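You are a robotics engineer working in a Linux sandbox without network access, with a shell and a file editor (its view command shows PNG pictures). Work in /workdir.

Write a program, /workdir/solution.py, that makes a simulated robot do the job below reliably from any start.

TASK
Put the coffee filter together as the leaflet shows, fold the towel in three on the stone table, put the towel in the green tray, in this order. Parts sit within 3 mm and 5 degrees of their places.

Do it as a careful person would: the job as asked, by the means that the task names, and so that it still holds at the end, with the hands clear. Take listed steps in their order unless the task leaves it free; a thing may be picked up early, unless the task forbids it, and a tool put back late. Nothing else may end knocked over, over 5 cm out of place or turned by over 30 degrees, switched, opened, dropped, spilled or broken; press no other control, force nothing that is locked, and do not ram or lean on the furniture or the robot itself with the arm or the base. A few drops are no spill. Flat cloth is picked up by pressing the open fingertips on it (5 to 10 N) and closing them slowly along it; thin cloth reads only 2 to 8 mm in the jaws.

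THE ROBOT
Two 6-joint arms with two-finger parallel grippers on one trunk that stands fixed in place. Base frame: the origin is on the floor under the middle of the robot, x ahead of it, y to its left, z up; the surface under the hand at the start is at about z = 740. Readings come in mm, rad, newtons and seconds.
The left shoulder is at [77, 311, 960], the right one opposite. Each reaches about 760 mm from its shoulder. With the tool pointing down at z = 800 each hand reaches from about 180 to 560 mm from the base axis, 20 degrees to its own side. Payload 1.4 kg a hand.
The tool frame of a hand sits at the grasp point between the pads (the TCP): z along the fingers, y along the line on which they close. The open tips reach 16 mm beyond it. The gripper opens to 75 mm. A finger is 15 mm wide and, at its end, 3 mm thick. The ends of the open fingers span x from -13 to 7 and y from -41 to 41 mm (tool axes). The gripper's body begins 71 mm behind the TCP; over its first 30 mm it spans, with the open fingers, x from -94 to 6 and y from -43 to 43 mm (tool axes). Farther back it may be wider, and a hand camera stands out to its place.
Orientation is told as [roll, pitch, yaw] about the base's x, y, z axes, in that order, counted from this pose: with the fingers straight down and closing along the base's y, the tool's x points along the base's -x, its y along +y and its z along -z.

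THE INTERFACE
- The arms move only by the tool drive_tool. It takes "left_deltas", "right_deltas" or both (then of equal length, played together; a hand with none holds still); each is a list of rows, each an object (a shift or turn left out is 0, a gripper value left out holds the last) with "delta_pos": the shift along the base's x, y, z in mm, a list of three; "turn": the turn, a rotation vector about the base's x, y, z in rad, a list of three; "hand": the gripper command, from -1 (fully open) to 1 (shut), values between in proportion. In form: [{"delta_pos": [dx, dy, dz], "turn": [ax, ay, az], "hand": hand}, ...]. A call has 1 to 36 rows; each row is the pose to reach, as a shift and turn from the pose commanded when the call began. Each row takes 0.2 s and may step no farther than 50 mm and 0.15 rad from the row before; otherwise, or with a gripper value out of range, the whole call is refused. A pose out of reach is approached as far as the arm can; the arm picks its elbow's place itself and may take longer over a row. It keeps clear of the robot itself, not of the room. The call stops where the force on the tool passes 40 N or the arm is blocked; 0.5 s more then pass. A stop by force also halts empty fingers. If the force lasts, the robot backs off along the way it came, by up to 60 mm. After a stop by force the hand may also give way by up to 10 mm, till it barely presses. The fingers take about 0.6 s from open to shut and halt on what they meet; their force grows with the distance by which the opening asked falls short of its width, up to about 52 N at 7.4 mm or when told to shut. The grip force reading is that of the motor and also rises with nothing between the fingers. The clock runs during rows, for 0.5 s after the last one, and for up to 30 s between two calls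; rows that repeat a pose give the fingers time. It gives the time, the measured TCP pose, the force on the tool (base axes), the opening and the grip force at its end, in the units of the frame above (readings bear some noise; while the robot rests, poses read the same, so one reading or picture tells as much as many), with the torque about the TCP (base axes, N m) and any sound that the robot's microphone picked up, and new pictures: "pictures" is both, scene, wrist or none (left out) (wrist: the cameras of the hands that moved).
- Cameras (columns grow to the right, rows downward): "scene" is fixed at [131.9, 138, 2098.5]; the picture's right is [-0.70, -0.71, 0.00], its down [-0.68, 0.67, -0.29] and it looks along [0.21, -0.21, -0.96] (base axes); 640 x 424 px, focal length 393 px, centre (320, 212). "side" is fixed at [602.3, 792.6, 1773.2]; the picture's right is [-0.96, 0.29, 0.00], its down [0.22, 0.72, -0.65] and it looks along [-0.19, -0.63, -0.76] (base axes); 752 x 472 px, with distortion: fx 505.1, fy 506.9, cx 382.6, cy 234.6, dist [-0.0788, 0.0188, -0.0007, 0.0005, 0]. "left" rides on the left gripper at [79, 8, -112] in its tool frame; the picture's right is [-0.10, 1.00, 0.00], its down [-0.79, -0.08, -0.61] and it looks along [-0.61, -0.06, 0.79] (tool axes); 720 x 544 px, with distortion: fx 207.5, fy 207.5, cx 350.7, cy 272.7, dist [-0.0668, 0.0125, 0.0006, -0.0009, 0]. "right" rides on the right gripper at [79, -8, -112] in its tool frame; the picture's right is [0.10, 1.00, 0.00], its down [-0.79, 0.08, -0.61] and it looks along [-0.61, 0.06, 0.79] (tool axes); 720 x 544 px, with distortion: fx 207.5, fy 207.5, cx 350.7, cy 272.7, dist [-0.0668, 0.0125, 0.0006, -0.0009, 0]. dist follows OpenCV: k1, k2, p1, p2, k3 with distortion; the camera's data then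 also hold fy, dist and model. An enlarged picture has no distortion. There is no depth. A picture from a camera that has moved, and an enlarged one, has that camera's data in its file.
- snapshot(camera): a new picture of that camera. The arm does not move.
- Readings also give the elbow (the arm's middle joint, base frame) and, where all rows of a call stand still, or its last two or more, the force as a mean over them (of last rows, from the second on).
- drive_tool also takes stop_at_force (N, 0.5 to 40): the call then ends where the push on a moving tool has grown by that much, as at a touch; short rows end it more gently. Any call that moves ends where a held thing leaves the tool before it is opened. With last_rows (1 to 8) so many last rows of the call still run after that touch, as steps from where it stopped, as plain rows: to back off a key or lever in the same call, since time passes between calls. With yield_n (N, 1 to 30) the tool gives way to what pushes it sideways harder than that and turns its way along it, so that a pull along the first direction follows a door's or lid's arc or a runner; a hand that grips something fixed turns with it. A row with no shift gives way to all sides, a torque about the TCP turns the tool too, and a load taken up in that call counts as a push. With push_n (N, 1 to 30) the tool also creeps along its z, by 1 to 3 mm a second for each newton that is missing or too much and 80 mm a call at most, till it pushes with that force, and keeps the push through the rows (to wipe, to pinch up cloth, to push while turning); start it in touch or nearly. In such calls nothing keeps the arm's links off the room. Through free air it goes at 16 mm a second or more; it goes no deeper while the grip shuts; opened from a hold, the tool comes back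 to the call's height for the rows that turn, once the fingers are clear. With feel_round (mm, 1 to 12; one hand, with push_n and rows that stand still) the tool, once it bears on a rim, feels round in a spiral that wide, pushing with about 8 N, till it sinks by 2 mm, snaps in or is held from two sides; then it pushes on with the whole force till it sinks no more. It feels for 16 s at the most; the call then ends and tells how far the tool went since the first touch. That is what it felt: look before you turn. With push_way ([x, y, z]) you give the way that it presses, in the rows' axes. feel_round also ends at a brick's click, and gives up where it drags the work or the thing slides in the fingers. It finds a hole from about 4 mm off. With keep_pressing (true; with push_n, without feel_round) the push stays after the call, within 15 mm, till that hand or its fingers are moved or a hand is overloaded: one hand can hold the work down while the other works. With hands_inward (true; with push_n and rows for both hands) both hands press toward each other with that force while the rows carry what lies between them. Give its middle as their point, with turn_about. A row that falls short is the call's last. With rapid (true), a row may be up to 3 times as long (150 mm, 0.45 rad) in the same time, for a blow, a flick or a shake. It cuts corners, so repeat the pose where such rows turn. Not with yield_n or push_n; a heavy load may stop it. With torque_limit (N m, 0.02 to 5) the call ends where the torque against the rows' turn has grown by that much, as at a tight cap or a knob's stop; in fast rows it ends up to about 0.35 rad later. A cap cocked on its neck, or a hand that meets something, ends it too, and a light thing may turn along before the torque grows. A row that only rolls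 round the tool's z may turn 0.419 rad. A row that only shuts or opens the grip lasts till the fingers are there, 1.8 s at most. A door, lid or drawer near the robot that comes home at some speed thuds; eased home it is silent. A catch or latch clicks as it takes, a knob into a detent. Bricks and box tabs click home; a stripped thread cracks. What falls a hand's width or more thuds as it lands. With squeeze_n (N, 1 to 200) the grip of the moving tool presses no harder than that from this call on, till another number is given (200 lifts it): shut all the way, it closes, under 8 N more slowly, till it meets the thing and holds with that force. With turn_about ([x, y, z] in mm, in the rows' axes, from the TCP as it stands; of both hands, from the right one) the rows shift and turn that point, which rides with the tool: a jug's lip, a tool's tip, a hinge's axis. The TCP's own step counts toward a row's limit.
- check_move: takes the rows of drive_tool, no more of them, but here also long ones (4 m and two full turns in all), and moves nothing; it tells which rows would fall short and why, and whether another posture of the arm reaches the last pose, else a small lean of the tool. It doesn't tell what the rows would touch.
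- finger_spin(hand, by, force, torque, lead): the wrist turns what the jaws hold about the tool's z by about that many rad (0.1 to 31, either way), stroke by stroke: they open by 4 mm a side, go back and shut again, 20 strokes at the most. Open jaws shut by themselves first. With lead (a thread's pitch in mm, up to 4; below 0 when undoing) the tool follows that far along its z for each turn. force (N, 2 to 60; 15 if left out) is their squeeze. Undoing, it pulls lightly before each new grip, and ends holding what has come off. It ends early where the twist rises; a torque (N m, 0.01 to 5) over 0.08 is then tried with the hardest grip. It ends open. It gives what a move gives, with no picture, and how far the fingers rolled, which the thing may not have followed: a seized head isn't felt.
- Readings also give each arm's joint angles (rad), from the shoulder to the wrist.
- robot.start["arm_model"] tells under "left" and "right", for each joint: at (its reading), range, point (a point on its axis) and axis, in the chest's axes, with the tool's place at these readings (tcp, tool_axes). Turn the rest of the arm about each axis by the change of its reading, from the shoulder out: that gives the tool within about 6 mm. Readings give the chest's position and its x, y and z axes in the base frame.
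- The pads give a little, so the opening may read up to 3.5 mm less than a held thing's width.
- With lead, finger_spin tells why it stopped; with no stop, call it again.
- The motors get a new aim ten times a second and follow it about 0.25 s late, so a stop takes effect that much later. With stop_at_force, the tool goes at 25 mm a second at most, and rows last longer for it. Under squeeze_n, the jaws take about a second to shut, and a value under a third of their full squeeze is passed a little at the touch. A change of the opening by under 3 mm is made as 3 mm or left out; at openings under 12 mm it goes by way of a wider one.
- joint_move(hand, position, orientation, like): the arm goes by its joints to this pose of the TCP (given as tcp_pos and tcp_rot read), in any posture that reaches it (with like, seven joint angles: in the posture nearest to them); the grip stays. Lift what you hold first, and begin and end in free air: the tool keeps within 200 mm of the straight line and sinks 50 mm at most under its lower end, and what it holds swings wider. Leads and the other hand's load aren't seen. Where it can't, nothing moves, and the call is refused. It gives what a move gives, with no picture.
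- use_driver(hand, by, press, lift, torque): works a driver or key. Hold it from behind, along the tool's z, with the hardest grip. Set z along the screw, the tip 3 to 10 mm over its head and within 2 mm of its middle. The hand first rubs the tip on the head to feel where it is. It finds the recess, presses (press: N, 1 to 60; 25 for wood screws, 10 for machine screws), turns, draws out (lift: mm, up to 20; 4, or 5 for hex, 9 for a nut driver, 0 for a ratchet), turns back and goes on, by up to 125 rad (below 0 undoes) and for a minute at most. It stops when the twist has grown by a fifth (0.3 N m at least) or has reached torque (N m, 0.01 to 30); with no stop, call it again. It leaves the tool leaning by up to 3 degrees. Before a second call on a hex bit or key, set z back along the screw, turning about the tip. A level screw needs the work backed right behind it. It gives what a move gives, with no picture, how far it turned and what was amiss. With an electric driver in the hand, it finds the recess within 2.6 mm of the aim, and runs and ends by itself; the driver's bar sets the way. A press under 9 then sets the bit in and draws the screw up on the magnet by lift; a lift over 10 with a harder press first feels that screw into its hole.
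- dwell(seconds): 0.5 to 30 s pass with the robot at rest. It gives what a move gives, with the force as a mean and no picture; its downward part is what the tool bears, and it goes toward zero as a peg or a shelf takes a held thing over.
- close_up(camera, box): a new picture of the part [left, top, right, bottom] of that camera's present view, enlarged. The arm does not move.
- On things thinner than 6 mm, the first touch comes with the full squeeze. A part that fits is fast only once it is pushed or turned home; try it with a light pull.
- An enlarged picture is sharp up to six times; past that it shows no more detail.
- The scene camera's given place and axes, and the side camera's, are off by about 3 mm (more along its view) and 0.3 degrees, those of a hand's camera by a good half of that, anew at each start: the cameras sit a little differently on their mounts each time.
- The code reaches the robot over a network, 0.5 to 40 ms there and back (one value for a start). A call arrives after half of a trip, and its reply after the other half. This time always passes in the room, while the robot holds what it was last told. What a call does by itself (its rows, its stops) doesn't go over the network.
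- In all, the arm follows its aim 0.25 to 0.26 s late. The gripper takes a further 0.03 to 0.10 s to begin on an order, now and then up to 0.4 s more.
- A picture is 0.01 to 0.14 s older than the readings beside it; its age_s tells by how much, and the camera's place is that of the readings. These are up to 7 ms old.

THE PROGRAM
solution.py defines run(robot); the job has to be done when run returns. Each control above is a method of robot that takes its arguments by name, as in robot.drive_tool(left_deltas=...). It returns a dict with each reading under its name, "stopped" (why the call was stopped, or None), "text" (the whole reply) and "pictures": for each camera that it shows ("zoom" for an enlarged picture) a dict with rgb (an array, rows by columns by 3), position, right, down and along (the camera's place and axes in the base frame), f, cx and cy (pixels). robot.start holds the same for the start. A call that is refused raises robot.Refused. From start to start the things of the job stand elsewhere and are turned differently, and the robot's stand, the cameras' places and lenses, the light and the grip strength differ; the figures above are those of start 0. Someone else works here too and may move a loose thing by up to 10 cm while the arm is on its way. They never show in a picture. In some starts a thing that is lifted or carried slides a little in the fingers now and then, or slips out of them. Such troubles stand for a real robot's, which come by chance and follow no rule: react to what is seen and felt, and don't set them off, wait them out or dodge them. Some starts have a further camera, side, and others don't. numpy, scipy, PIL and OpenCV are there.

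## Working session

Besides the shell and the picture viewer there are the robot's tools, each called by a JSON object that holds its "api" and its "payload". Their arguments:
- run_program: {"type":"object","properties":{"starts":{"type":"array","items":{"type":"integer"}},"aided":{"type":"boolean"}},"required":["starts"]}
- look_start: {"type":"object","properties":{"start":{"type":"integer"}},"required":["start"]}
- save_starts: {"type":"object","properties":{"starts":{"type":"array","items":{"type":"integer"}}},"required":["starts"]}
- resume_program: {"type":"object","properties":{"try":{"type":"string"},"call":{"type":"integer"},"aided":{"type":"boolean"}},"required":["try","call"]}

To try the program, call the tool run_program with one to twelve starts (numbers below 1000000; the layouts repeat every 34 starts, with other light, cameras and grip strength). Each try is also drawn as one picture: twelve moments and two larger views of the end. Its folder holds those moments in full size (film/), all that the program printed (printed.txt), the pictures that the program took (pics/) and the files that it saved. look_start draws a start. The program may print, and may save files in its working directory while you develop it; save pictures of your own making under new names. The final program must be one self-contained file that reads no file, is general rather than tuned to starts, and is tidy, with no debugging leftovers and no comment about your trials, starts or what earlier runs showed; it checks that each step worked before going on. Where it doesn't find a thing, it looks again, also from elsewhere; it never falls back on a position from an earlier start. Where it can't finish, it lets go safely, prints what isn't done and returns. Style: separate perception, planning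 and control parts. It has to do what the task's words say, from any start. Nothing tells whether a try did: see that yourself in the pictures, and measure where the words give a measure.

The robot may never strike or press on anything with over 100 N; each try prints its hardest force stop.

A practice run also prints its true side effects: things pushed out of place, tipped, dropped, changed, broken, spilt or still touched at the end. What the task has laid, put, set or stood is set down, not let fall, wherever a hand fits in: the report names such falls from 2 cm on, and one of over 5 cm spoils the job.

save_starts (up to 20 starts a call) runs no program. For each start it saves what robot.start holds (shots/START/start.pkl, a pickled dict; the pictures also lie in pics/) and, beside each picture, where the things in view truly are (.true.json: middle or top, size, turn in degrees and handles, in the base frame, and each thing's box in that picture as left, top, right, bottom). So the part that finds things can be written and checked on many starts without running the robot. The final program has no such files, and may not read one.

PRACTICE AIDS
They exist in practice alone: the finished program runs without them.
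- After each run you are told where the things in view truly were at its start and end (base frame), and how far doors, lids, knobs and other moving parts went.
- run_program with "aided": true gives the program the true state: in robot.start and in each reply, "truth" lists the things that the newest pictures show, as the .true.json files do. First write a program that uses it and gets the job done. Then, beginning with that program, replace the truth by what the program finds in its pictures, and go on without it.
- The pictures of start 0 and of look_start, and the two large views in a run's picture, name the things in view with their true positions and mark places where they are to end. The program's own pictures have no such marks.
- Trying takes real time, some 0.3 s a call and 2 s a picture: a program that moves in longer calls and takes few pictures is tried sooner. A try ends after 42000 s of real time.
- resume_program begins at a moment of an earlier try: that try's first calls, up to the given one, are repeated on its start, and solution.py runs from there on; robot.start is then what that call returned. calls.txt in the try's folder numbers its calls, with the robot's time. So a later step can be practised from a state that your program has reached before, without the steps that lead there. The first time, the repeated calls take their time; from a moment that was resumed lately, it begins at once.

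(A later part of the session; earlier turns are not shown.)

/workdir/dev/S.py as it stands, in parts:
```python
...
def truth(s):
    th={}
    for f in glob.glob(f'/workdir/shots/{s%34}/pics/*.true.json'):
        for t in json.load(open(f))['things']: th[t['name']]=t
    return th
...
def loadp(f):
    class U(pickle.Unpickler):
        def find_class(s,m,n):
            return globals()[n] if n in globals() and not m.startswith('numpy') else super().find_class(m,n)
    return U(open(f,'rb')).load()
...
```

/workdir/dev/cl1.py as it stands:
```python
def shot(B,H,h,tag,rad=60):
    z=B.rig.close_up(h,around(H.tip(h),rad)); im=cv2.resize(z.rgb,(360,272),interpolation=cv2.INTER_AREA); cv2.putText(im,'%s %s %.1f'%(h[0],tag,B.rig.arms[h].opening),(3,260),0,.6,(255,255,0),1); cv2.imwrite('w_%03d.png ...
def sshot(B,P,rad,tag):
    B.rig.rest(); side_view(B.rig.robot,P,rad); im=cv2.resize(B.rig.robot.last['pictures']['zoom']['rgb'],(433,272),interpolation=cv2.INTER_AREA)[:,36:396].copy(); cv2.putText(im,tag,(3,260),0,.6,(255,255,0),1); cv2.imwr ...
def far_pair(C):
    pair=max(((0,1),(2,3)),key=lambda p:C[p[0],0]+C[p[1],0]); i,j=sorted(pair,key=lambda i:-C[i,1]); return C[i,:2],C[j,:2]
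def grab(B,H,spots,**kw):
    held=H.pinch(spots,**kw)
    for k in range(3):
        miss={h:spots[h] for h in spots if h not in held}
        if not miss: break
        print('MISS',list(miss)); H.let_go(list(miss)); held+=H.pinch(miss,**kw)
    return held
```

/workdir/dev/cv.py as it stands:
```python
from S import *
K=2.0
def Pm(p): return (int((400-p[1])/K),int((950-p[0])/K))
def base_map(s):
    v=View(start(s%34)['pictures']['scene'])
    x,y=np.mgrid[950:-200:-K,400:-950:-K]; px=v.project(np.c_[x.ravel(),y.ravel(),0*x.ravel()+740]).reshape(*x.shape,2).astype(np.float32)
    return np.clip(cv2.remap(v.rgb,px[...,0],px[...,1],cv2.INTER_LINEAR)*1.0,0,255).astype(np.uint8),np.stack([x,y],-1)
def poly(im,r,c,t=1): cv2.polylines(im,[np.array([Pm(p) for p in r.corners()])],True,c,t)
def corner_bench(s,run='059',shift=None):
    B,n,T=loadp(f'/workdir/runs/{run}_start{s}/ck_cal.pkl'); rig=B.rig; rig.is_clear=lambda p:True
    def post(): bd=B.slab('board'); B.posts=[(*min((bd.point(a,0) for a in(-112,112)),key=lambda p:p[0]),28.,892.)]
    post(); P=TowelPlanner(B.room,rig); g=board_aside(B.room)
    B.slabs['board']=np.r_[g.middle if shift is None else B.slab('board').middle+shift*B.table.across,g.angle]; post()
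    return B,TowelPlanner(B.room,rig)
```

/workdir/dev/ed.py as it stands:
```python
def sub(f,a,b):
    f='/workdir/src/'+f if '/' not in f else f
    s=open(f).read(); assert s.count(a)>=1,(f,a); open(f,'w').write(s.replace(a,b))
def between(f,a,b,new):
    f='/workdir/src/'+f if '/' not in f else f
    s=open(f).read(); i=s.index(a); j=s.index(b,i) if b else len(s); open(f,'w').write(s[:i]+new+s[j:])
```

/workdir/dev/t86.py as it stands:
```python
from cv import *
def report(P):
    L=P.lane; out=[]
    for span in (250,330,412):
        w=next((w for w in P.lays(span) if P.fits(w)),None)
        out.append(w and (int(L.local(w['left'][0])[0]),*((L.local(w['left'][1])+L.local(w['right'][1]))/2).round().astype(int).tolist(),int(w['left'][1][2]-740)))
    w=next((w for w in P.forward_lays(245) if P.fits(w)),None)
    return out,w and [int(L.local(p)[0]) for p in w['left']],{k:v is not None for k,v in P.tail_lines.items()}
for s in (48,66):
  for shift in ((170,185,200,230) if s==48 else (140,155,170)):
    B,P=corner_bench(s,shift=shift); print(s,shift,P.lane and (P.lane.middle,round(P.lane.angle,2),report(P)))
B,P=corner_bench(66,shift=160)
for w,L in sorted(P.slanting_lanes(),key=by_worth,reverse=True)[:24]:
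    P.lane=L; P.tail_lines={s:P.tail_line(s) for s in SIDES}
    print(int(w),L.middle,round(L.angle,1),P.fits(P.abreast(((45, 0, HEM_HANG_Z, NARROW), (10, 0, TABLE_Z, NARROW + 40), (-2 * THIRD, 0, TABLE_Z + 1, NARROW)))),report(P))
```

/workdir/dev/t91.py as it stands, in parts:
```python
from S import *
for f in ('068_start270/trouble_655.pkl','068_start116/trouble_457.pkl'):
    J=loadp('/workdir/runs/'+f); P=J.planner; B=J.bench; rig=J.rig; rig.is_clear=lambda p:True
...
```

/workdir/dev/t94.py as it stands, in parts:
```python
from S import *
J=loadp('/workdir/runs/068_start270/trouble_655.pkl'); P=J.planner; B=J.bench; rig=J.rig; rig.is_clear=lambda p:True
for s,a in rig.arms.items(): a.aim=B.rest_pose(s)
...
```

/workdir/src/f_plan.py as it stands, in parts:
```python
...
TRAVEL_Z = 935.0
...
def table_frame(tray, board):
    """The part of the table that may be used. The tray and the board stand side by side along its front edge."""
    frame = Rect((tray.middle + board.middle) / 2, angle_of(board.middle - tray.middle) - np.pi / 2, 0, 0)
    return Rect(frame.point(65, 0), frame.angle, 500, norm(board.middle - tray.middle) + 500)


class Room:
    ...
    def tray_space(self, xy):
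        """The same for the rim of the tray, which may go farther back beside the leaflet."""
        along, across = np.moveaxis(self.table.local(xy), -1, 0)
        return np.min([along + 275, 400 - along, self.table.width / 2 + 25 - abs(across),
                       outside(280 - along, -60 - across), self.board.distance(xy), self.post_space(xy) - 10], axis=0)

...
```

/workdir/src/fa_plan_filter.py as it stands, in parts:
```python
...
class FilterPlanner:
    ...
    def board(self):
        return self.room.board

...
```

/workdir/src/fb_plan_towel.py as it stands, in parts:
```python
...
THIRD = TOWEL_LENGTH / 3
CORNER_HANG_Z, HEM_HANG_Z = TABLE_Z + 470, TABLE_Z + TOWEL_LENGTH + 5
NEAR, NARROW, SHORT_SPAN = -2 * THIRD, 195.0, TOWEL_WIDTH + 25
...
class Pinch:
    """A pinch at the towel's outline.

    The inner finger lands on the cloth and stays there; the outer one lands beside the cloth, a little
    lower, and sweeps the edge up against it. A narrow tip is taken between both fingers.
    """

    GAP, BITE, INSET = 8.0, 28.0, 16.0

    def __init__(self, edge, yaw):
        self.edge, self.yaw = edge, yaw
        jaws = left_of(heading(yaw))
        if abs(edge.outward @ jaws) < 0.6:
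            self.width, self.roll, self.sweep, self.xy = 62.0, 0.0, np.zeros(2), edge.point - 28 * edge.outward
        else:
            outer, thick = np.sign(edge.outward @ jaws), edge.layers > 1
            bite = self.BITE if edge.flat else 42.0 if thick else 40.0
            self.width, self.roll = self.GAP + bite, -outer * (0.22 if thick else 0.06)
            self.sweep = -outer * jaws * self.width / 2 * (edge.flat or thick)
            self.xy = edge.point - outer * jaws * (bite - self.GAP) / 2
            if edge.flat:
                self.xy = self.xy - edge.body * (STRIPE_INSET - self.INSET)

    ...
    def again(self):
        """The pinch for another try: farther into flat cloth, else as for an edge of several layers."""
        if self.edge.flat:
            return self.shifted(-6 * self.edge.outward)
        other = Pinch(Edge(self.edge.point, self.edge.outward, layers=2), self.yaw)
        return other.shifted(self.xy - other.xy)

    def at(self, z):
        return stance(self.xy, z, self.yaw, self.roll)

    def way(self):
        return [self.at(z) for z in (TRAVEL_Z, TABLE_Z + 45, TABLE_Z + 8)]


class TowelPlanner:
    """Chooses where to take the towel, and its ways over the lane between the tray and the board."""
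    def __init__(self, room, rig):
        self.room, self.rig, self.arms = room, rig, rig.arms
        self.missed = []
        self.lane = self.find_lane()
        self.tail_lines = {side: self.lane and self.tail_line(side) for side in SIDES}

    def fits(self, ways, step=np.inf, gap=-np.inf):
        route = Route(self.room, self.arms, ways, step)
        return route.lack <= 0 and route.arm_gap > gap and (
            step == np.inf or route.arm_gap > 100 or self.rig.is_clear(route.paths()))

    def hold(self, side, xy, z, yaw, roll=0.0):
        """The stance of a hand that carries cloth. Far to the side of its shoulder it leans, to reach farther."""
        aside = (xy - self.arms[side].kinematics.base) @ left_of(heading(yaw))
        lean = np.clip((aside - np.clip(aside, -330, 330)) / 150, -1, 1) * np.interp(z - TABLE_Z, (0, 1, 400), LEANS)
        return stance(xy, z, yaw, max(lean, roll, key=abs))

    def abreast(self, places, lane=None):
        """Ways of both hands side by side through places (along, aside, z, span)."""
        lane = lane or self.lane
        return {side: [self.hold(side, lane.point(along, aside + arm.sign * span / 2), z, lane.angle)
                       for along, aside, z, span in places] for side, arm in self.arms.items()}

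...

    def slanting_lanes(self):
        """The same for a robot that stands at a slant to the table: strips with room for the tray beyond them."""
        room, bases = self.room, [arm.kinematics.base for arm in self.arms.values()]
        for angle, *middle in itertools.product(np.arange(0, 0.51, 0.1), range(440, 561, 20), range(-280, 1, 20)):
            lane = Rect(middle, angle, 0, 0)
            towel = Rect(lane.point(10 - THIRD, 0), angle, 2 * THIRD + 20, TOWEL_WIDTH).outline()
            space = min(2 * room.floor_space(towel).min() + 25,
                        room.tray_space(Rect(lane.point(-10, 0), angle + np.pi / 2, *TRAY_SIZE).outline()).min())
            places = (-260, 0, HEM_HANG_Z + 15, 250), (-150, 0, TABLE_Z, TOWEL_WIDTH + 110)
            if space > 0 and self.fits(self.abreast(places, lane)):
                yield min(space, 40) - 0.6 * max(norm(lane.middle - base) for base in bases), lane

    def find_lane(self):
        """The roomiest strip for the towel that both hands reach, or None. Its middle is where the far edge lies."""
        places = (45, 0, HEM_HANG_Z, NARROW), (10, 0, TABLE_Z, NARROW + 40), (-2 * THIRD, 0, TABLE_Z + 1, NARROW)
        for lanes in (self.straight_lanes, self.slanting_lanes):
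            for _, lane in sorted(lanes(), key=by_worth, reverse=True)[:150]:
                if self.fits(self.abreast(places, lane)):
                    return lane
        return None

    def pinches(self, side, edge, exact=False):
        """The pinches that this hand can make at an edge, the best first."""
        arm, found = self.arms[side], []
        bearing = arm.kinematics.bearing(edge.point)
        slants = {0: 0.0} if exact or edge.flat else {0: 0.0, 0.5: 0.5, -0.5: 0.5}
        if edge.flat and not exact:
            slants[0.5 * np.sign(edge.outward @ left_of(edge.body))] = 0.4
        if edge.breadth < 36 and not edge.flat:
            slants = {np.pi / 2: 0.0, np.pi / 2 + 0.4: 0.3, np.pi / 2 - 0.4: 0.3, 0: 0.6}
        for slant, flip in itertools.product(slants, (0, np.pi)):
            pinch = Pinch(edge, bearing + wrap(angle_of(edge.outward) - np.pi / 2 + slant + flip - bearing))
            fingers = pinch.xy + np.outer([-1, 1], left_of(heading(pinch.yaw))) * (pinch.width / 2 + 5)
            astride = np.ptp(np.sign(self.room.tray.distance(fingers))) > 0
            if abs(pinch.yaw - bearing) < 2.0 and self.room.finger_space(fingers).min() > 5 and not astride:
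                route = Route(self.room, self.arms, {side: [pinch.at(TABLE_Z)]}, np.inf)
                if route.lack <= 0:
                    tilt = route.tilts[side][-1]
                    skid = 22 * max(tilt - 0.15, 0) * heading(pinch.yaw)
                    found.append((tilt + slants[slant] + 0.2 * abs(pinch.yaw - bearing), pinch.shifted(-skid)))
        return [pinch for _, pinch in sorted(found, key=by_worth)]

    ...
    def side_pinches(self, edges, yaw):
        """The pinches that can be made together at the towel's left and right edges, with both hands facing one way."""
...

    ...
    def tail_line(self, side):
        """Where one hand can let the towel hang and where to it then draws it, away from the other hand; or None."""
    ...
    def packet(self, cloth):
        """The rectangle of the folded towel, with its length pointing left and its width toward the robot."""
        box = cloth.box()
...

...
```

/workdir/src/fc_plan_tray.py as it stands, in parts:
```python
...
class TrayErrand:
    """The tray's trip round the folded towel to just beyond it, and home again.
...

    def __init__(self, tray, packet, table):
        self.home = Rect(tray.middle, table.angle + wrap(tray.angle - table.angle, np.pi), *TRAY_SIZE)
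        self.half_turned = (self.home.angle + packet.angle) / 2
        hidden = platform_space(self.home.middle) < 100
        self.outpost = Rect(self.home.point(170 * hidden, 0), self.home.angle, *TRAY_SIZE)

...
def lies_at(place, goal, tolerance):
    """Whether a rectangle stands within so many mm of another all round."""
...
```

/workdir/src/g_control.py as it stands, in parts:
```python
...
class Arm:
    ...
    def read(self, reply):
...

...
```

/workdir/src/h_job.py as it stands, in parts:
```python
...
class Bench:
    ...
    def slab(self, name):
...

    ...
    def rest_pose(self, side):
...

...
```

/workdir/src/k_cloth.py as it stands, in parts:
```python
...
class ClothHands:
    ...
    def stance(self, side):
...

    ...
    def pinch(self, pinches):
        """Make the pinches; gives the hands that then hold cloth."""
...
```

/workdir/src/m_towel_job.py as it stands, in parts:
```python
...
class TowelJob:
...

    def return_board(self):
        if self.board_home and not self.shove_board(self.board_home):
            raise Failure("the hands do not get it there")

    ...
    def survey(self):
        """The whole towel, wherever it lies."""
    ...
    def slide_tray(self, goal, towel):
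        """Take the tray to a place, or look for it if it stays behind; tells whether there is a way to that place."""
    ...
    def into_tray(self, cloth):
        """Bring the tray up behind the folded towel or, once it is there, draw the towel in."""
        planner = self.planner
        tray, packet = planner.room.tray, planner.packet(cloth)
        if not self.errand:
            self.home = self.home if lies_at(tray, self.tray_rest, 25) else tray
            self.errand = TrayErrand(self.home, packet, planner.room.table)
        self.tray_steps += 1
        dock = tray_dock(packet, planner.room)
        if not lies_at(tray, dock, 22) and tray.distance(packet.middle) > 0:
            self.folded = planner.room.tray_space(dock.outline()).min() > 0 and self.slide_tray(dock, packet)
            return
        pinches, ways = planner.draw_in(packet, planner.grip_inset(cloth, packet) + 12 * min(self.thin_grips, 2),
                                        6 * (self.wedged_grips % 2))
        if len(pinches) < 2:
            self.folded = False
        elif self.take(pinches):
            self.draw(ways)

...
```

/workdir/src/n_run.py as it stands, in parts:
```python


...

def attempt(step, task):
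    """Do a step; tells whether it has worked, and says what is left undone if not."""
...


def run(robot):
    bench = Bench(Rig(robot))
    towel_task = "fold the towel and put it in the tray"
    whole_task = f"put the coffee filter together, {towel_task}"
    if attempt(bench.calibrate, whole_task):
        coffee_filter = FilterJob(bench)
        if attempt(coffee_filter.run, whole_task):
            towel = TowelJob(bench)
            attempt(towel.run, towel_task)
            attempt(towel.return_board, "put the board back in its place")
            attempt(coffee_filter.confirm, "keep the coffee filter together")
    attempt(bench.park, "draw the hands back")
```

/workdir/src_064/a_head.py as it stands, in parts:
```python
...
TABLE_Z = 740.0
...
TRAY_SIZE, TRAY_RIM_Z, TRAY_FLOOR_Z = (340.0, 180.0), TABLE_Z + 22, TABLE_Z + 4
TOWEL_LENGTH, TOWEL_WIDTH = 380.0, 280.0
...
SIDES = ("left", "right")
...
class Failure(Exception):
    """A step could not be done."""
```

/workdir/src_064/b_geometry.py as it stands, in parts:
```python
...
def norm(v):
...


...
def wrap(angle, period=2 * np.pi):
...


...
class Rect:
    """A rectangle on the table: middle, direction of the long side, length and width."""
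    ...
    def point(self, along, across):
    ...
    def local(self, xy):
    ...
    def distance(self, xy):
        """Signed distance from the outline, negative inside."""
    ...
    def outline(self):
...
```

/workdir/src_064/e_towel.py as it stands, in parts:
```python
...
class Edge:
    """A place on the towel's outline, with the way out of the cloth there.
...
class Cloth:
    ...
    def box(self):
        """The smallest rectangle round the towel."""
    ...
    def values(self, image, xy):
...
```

```bash
cd /workdir/dev; cat > /tmp/p.py <<'EOF'
from ed import *
sub('fb_plan_towel.py','''    lower, and sweeps the edge up against it. A narrow tip is taken between both fingers.
''','''    lower, and sweeps the edge up against it. A narrow tip is taken between both fingers.
    lean is the hand's roll high over the place, where its reach is shorter.
''')
sub('fb_plan_towel.py','''    def __init__(self, edge, yaw):
        self.edge, self.yaw = edge, yaw
''','''    def __init__(self, edge, yaw, lean=0.0):
        self.edge, self.yaw, self.lean = edge, yaw, lean
''')
sub('fb_plan_towel.py','layers=2), self.yaw)','layers=2), self.yaw, self.lean)')
sub('fb_plan_towel.py','''        return [self.at(z) for z in (TRAVEL_Z, TABLE_Z + 45, TABLE_Z + 8)]
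''','''        over = stance(self.xy, TRAVEL_Z, self.yaw, self.lean or self.roll)
        return [over, self.at(TABLE_Z + 45), self.at(TABLE_Z + 8)]
''')
sub('fb_plan_towel.py','''                if route.lack <= 0:
                    tilt = route.tilts[side][-1]
''','''                if route.lack <= 0:
                    if not self.fits({side: pinch.way()[:1]}):
                        pinch.lean = self.hold(side, pinch.xy, TRAVEL_Z, pinch.yaw)[4]
                    tilt = route.tilts[side][-1]
''')
sub('fb_plan_towel.py','''np.arange(0, 0.51, 0.1), range(440, 561, 20), range(-280, 1, 20)''','''np.arange(0, 0.81, 0.1), range(440, 561, 20), range(-280, 1, 20)''')
sub('fb_plan_towel.py','''max(norm(lane.middle - base) for base in bases), lane''','''max(norm(lane.point(-80, 0) - base) for base in bases), lane''')
EOF
PYTHONPATH=.:$PYTHONPATH python3 /tmp/p.py
cat > t95.py <<'EOF'
from cv import *
exec(open('t86.py').read().split('for s in (48')[0].split('\n',1)[1])
def reach(P,along,layers):
    L=P.lane
    return min([a for a in range(-100,200,10) if P.side_pinches({'left':Edge(L.point(along,a),L.across,55.,.9*(layers==1),-L.along,layers)},L.angle)],default=None)
for f in ('068_start270/trouble_655.pkl','068_start116/trouble_457.pkl'):
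    J=loadp('/workdir/runs/'+f); B=J.bench; rig=J.rig; rig.is_clear=lambda p:True
    for s,a in rig.arms.items(): a.aim=B.rest_pose(s)
    t0=time.time(); P=TowelPlanner(B.room,rig); print(f,P.lane.middle,P.lane.angle,time.time()-t0)
    for w,L in sorted(P.slanting_lanes(),key=by_worth,reverse=True)[:14]:
        P.lane=L; P.tail_lines={s:P.tail_line(s) for s in SIDES}
        print(int(w),L.middle,round(L.angle,1),P.fits(P.abreast(((45, 0, HEM_HANG_Z, NARROW), (10, 0, TABLE_Z, NARROW + 40), (-2 * THIRD, 0, TABLE_Z + 1, NARROW)))),report(P),reach(P,-40,1),reach(P,-150,3))
EOF
python3 t95.py
```

```text
068_start270/trouble_655.pkl [ 520. -160.] 0.6000000000000001 1.0706591606140137
-356 [ 540. -160.] 0.7 False ([(45, -278, -60, 110), (130, -253, 0, 40), (129, -253, 0, 40)], [-260, 70], {'left': True, 'right': True}) 150 130
-358 [ 520. -200.] 0.5 False ([(130, -278, 0, 110), (130, -253, 0, 40), (130, -253, -30, 40)], [-260, 100], {'left': False, 'right': True}) 150 130
-358 [ 520. -180.] 0.6 False ([(130, -278, 30, 110), (129, -253, 0, 40), (129, -253, -30, 40)], [-260, 69], {'left': False, 'right': True}) 150 120
-360 [ 540. -140.] 0.7 False ([(45, -278, 0, 110), (130, -253, 0, 40), (129, -253, -30, 40)], [-280, 50], {'left': True, 'right': True}) 140 110
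-361 [ 540. -180.] 0.6 False ([(90, -278, 0, 110), (129, -253, 0, 40), (129, -253, -30, 40)], [-280, 80], {'left': False, 'right': True}) 160 130
-362 [ 540. -160.] 0.6 False ([(90, -278, 0, 110), (129, -253, 0, 40), (129, -253, -30, 40)], [-280, 50], {'left': True, 'right': True}) 140 120
-364 [ 520. -220.] 0.4 False ([(129, -278, 0, 110), (129, -253, 0, 40), (0, -253, -60, 40)], [-260, 99], {'left': False, 'right': True}) 150 120
-364 [ 520. -160.] 0.6 True ([(130, -278, 0, 110), (129, -253, 0, 40), (130, -253, -60, 40)], [-260, 70], {'left': True, 'right': True}) 130 110
-365 [ 520. -140.] 0.7 True ([(45, -278, -90, 110), (130, -253, 0, 40), (129, -253, -30, 40)], [-260, 70], {'left': True, 'right': True}) 130 100
-365 [ 540. -180.] 0.7 False ([(45, -278, -90, 110), (130, -253, 0, 40), (129, -253, 0, 40)], [-260, 70], {'left': False, 'right': True}) 170 140
-366 [ 540. -120.] 0.7 True ([(45, -278, 0, 110), (89, -253, 0, 40), (129, -253, -30, 40)], [-300, 29], {'left': True, 'right': True}) 120 100
-366 [ 540. -140.] 0.6 True ([(90, -278, 0, 110), (129, -253, 0, 40), (130, -253, -60, 40)], [-300, 29], {'left': True, 'right': True}) 120 100
-366 [ 540. -200.] 0.5 False ([(90, -278, 0, 110), (130, -253, 0, 40), (90, -253, -30, 40)], [-280, 79], {'left': False, 'right': True}) 160 130
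-368 [ 520. -180.] 0.5 True ([(130, -278, 0, 110), (130, -253, -30, 40), (90, -253, -60, 40)], [-280, 79], {'left': False, 'right': True}) 130 110
068_start116/trouble_457.pkl [ 460. -180.] 0.0 1.2673001289367676
-293 [440. -80.] 0.6 False ([(130, -250, -60, 110), (129, -225, -60, 40), (129, -197, -60, 40)], [-260, 40], {'left': True, 'right': True}) 20 -10
-311 [460. -60.] 0.7 False ([(130, -250, -30, 110), (130, -253, -60, 40), (129, -197, -30, 40)], [-260, 40], {'left': True, 'right': True}) 30 0
-316 [ 460. -100.] 0.6 False ([(130, -250, -30, 110), (130, -225, -30, 40), (130, -197, -30, 40)], [-260, 40], {'left': True, 'right': True}) 50 20
-320 [460. -80.] 0.6 False ([(130, -278, -60, 110), (130, -253, -90, 40), (89, -225, -60, 100)], [-260, 40], {'left': True, 'right': True}) 30 10
-322 [ 460. -120.] 0.5 False ([(130, -278, -90, 110), (45, -253, -90, 40), (45, -197, -30, 40)], [-260, 70], {'left': True, 'right': True}) 50 30
-326 [ 460. -100.] 0.5 False ([(130, -278, -90, 110), (90, -253, -90, 40), (0, -225, -60, 40)], [-260, 39], {'left': True, 'right': True}) 30 10
-327 [ 480. -100.] 0.7 False ([(129, -250, 0, 110), (130, -253, -30, 40), None], [-260, 40], {'left': True, 'right': True}) 70 40
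-331 [ 460. -120.] 0.4 False ([(129, -278, -120, 110), (45, -253, -90, 40), (44, -197, -30, 40)], [-260, 39], {'left': True, 'right': True}) 30 10
-332 [480. -80.] 0.7 False ([(129, -250, 0, 110), (130, -253, -30, 40), (129, -197, 0, 40)], [-280, 19], {'left': True, 'right': True}) 50 30
-334 [ 480. -120.] 0.6 False ([(130, -278, -30, 110), (130, -253, -30, 40), (130, -197, 0, 40)], [-260, 40], {'left': True, 'right': True}) 80 50
-338 [ 480. -100.] 0.6 False ([(130, -278, -30, 110), (130, -253, -30, 40), (89, -225, -30, 100)], [-280, 49], {'left': True, 'right': True}) 60 30
-339 [ 480. -140.] 0.5 False ([(130, -278, -60, 110), (130, -253, -30, 40), (90, -197, 0, 40)], [-260, 70], {'left': True, 'right': True}) 80 50
-341 [ 460. -180.] 0.0 True ([(130, -250, 0, 110), (130, -253, 0, 40), (0, -253, -60, 40)], [-260, 70], {'left': True, 'right': True}) 10 -10
-344 [ 480. -120.] 0.5 False ([(130, -278, -60, 110), (130, -253, -30, 40), (0, -225, -30, 40)], [-260, 39], {'left': True, 'right': True}) 60 40
```

```bash
cd /workdir/dev; cat > /tmp/p.py <<'EOF'
from ed import *
between('fb_plan_towel.py','    def slanting_lanes(self):','    def find_lane(self):','''    def slanting_lanes(self):
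        """The same for a robot that stands at a slant to the table: strips with room for the tray beyond them.

        They go as near to the table's edge as the reach of the farther hand asks.
        """
        room, bases = self.room, np.array([arm.kinematics.base for arm in self.arms.values()])
        for angle, *middle in itertools.product(np.arange(0, 0.81, 0.1), range(440, 561, 20), range(-280, 1, 20)):
            lane = Rect(middle, angle, 0, 0)
            towel = Rect(lane.point(10 - THIRD, 0), angle, 2 * THIRD + 20, TOWEL_WIDTH).outline()
            space = min(2 * min(room.tray.distance(towel).min(), room.board.distance(towel).min()) + 25,
                        room.tray_space(Rect(lane.point(-10, 0), angle + np.pi / 2, *TRAY_SIZE).outline()).min(),
                        30 - room.table.distance(towel).max())
            places = (-260, 0, HEM_HANG_Z + 15, 250), (-150, 0, TABLE_Z, TOWEL_WIDTH + 110)
            if space > 0 and self.fits(self.abreast(places, lane)):
                far, aside = np.linalg.norm(bases - middle, axis=1).max(), abs(lane.local(bases)[:, 1]).max()
                yield min(space, 40) - 0.6 * far - 2 * max(aside - 600, 0), lane

''')
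sub('f_plan.py','along + 275','along + 305')
EOF
PYTHONPATH=.:$PYTHONPATH python3 /tmp/p.py; python3 t95.py; python3 - <<'EOF'
from S import *
out=[]
for s in range(34):
    T=truth(s); t=T['stone table']; tb=Rect(t['top'][:2],np.radians(t['yaw']),*t['size'])
    r=[Rect(T[n]['centre'][:2],0,0,0) for n in ('green tray','coffee filter board') if n in T]
    if len(r)==2:
        f=table_frame(*r); out.append((s,[int(-tb.distance(f.point(-250,a))) for a in (0,250)]))
print(out)
EOF
```

```text
068_start270/trouble_655.pkl [ 500. -100.] 0.7000000000000001 1.1502299308776855
-356 [ 500. -100.] 0.7 True ([(45, -278, -90, 110), (130, -253, -30, 40), (130, -253, -90, 40)], [-280, 50], {'left': True, 'right': True}) 80 50
-356 [ 520. -100.] 0.7 True ([(89, -278, 0, 110), (130, -253, -30, 40), (130, -253, -60, 40)], [-300, 29], {'left': True, 'right': True}) 90 70
-358 [ 500. -120.] 0.7 True ([(45, -278, -120, 110), (130, -253, -30, 40), (130, -253, -60, 40)], [-260, 70], {'left': True, 'right': True}) 100 70
-373 [ 520. -100.] 0.8 True ([(45, -278, -120, 110), (129, -253, -60, 40), (90, -253, -90, 40)], [-280, 20], {'left': True, 'right': True}) 100 70
-379 [ 520. -120.] 0.7 True ([(130, -278, 30, 110), (130, -253, -30, 40), (130, -253, -60, 40)], [-280, 50], {'left': True, 'right': True}) 110 80
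-380 [ 520. -120.] 0.6 True ([(90, -278, 0, 110), (129, -253, -30, 40), (130, -253, -90, 40)], [-300, 59], {'left': True, 'right': True}) 100 70
-389 [ 500. -140.] 0.6 True ([(130, -278, 0, 110), (129, -253, -30, 40), (130, -253, -90, 40)], [-260, 70], {'left': True, 'right': True}) 100 80
-396 [ 520. -120.] 0.8 False ([(45, -278, -120, 110), (90, -253, -90, 40), (130, -225, -30, 40)], [-260, 40], {'left': True, 'right': True}) 120 90
-398 [ 540. -100.] 0.7 True ([(45, -278, 0, 110), (89, -253, -30, 40), (89, -253, -60, 40)], [-300, 29], {'left': True, 'right': True}) 110 80
-406 [ 520. -140.] 0.6 True ([(130, -278, 0, 110), (129, -253, -30, 40), (130, -253, -60, 40)], [-280, 49], {'left': True, 'right': True}) 110 90
-407 [ 520. -140.] 0.7 True ([(45, -278, -90, 110), (130, -253, 0, 40), (129, -253, -30, 40)], [-260, 70], {'left': True, 'right': True}) 130 100
-414 [ 540. -120.] 0.6 True ([(90, -278, 0, 110), (89, -253, -30, 40), (90, -253, -60, 40)], [-300, 29], {'left': True, 'right': True}) 110 80
-415 [ 500. -160.] 0.6 True ([(89, -278, -120, 110), (129, -253, -30, 40), (130, -253, -60, 40)], [-260, 100], {'left': False, 'right': True}) 120 90
-415 [ 520. -220.] 0.2 False ([(90, -278, -30, 110), (129, -253, -30, 40), (45, -225, -60, 40)], [-280, 80], {'left': False, 'right': True}) 110 60
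068_start116/trouble_457.pkl [ 460. -180.] 0.0 1.2235233783721924
-298 [440. -80.] 0.6 False ([(130, -250, -60, 110), (129, -225, -60, 40), (129, -197, -60, 40)], [-260, 40], {'left': True, 'right': True}) 20 -10
-314 [460. -60.] 0.7 False ([(130, -250, -30, 110), (130, -253, -60, 40), (129, -197, -30, 40)], [-260, 40], {'left': True, 'right': True}) 30 0
-322 [ 460. -100.] 0.6 False ([(130, -250, -30, 110), (130, -225, -30, 40), (130, -197, -30, 40)], [-260, 40], {'left': True, 'right': True}) 50 20
-326 [460. -80.] 0.6 False ([(130, -278, -60, 110), (130, -253, -90, 40), (89, -225, -60, 100)], [-260, 40], {'left': True, 'right': True}) 30 10
-329 [ 480. -100.] 0.7 False ([(129, -250, 0, 110), (130, -253, -30, 40), None], [-260, 40], {'left': True, 'right': True}) 70 40
-331 [ 460. -120.] 0.5 False ([(130, -278, -90, 110), (45, -253, -90, 40), (45, -197, -30, 40)], [-260, 70], {'left': True, 'right': True}) 50 30
-335 [480. -80.] 0.7 False ([(129, -250, 0, 110), (130, -253, -30, 40), (129, -197, 0, 40)], [-280, 19], {'left': True, 'right': True}) 50 30
-337 [ 460. -100.] 0.5 False ([(130, -278, -90, 110), (90, -253, -90, 40), (0, -225, -60, 40)], [-260, 39], {'left': True, 'right': True}) 30 10
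-339 [ 480. -120.] 0.6 False ([(130, -278, -30, 110), (130, -253, -30, 40), (130, -197, 0, 40)], [-260, 40], {'left': True, 'right': True}) 80 50
-345 [ 460. -120.] 0.4 False ([(129, -278, -120, 110), (45, -253, -90, 40), (44, -197, -30, 40)], [-260, 39], {'left': True, 'right': True}) 30 10
-345 [ 480. -100.] 0.6 False ([(130, -278, -30, 110), (130, -253, -30, 40), (89, -225, -30, 100)], [-280, 49], {'left': True, 'right': True}) 60 30
-349 [ 480. -140.] 0.5 False ([(130, -278, -60, 110), (130, -253, -30, 40), (90, -197, 0, 40)], [-260, 70], {'left': True, 'right': True}) 80 50
-354 [ 480. -120.] 0.5 False ([(130, -278, -60, 110), (130, -253, -30, 40), (0, -225, -30, 40)], [-260, 39], {'left': True, 'right': True}) 60 40
-357 [ 480. -160.] 0.4 False ([(129, -278, -60, 110), (90, -253, -30, 40), (0, -225, 0, 40)], [-260, 70], {'left': True, 'right': True}) 80 50
[(0, [19, 28]), (1, [21, 13]), (2, [7, 14]), (3, [19, 13]), (4, [22, 36]), (5, [33, 20]), (6, [54, 61]), (7, [19, 16]), (8, [37, 45]), (10, [42, 39]), (11, [37, 43]), (12, [16, 33]), (13, [47, 38]), (14, [23, 34]), (15, [34, 46]), (16, [27, 36]), (17, [35, 34]), (18, [37, 44]), (19, [24, 12]), (20, [25, 14]), (21, [36, 41]), (22, [35, 39]), (23, [40, 58]), (24, [34, 31]), (25, [10, 7]), (26, [19, 39]), (27, [40, 40]), (28, [21, 17]), (29, [38, 41]), (30, [33, 33]), (31, [23, 31]), (33, [29, 34])]
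```

```bash
cd /workdir/dev; cat > /tmp/p.py <<'EOF'
from ed import *
sub('fb_plan_towel.py','30 - room.table.distance(towel).max())','22 - room.table.distance(towel).max())')
sub('fc_plan_tray.py','''    def __init__(self, tray, packet, table):
        self.home = Rect(tray.middle, table.angle + wrap(tray.angle - table.angle, np.pi), *TRAY_SIZE)
        self.half_turned = (self.home.angle + packet.angle) / 2
''','''    def __init__(self, tray, lane, table):
        self.home = Rect(tray.middle, table.angle + wrap(tray.angle - table.angle, np.pi), *TRAY_SIZE)
        self.half_turned = (self.home.angle + lane.angle + np.pi / 2) / 2
''')
sub('m_towel_job.py','TrayErrand(self.home, packet, planner.room.table)','TrayErrand(self.home, planner.lane, planner.room.table)')
sub('m_towel_job.py','''    def return_board(self):
''','''    def return_tray(self):
        """Slide the tray home if the work has ended while it was away."""
        tray = self.bench.slab("tray")
        if (self.errand or lies_at(tray, self.tray_rest, 25)) and not lies_at(tray, self.home, 25):
            self.errand = TrayErrand(self.home, self.planner.lane, self.bench.table)
            if not self.slide_tray(self.errand.home, self.survey().box()):
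                raise Failure("the hand has no room to slide it")

    def return_board(self):
''')
sub('n_run.py','''            attempt(towel.return_board,''','''            attempt(towel.return_tray, "put the tray back in its place")
            attempt(towel.return_board,''')
EOF
PYTHONPATH=.:$PYTHONPATH python3 /tmp/p.py; python3 t95.py | grep -A3 trouble; cat t82.py
```

```text
068_start270/trouble_655.pkl [ 520. -100.] 0.7000000000000001 1.031141757965088
-363 [ 520. -100.] 0.7 True ([(89, -278, 0, 110), (130, -253, -30, 40), (130, -253, -60, 40)], [-300, 29], {'left': True, 'right': True}) 90 70
-365 [ 500. -120.] 0.7 True ([(45, -278, -120, 110), (130, -253, -30, 40), (130, -253, -60, 40)], [-260, 70], {'left': True, 'right': True}) 100 70
-373 [ 520. -100.] 0.8 True ([(45, -278, -120, 110), (129, -253, -60, 40), (90, -253, -90, 40)], [-280, 20], {'left': True, 'right': True}) 100 70
--
068_start116/trouble_457.pkl [ 460. -180.] 0.0 1.1917262077331543
-298 [440. -80.] 0.6 False ([(130, -250, -60, 110), (129, -225, -60, 40), (129, -197, -60, 40)], [-260, 40], {'left': True, 'right': True}) 20 -10
-314 [460. -60.] 0.7 False ([(130, -250, -30, 110), (130, -253, -60, 40), (129, -197, -30, 40)], [-260, 40], {'left': True, 'right': True}) 30 0
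-322 [ 460. -100.] 0.6 False ([(130, -250, -30, 110), (130, -225, -30, 40), (130, -197, -30, 40)], [-260, 40], {'left': True, 'right': True}) 50 20
from cv import *
for s in (48,66):
    B,P=corner_bench(s); print(s,B.slab('board').middle,P.lane and (P.lane.middle,P.lane.angle),P.tail_lines)
```

```bash
cd /workdir/dev; python3 t82.py; sed -i 's/^LIMIT=.*/LIMIT=1900/' e20.py; ./mk.sh harness.py cl0.py cl1.py fl.py tw.py e20.py; python3 undefined.py; cp -r ../src ../src_069
```

```text
48 [589.85  49.02] (array([460., -40.]), 0.7000000000000001) {'left': (array([479.33, -62.95]), array([ 223.75, -189.06])), 'right': (array([298.97, -97.18]), array([ 333.32, -380.11]))}
66 [635.79  28.12] (array([ 520., -100.]), 0.7000000000000001) {'left': (array([ 520., -100.]), array([ 264.42, -226.12])), 'right': (array([ 420.16, -105.65]), array([ 454.5 , -388.57]))}
name draw_cloth 3250
attrs {'co_name': 3337, 'ModuleType': 3115, 'f_code': 3337, 'mid': 3150, 'snapshot': 3191, 'dwell': 1847, 'drive_tool': 1903, 'format_exc': 3374, 'check_move': 1973, 'extract_tb': 3296}
```

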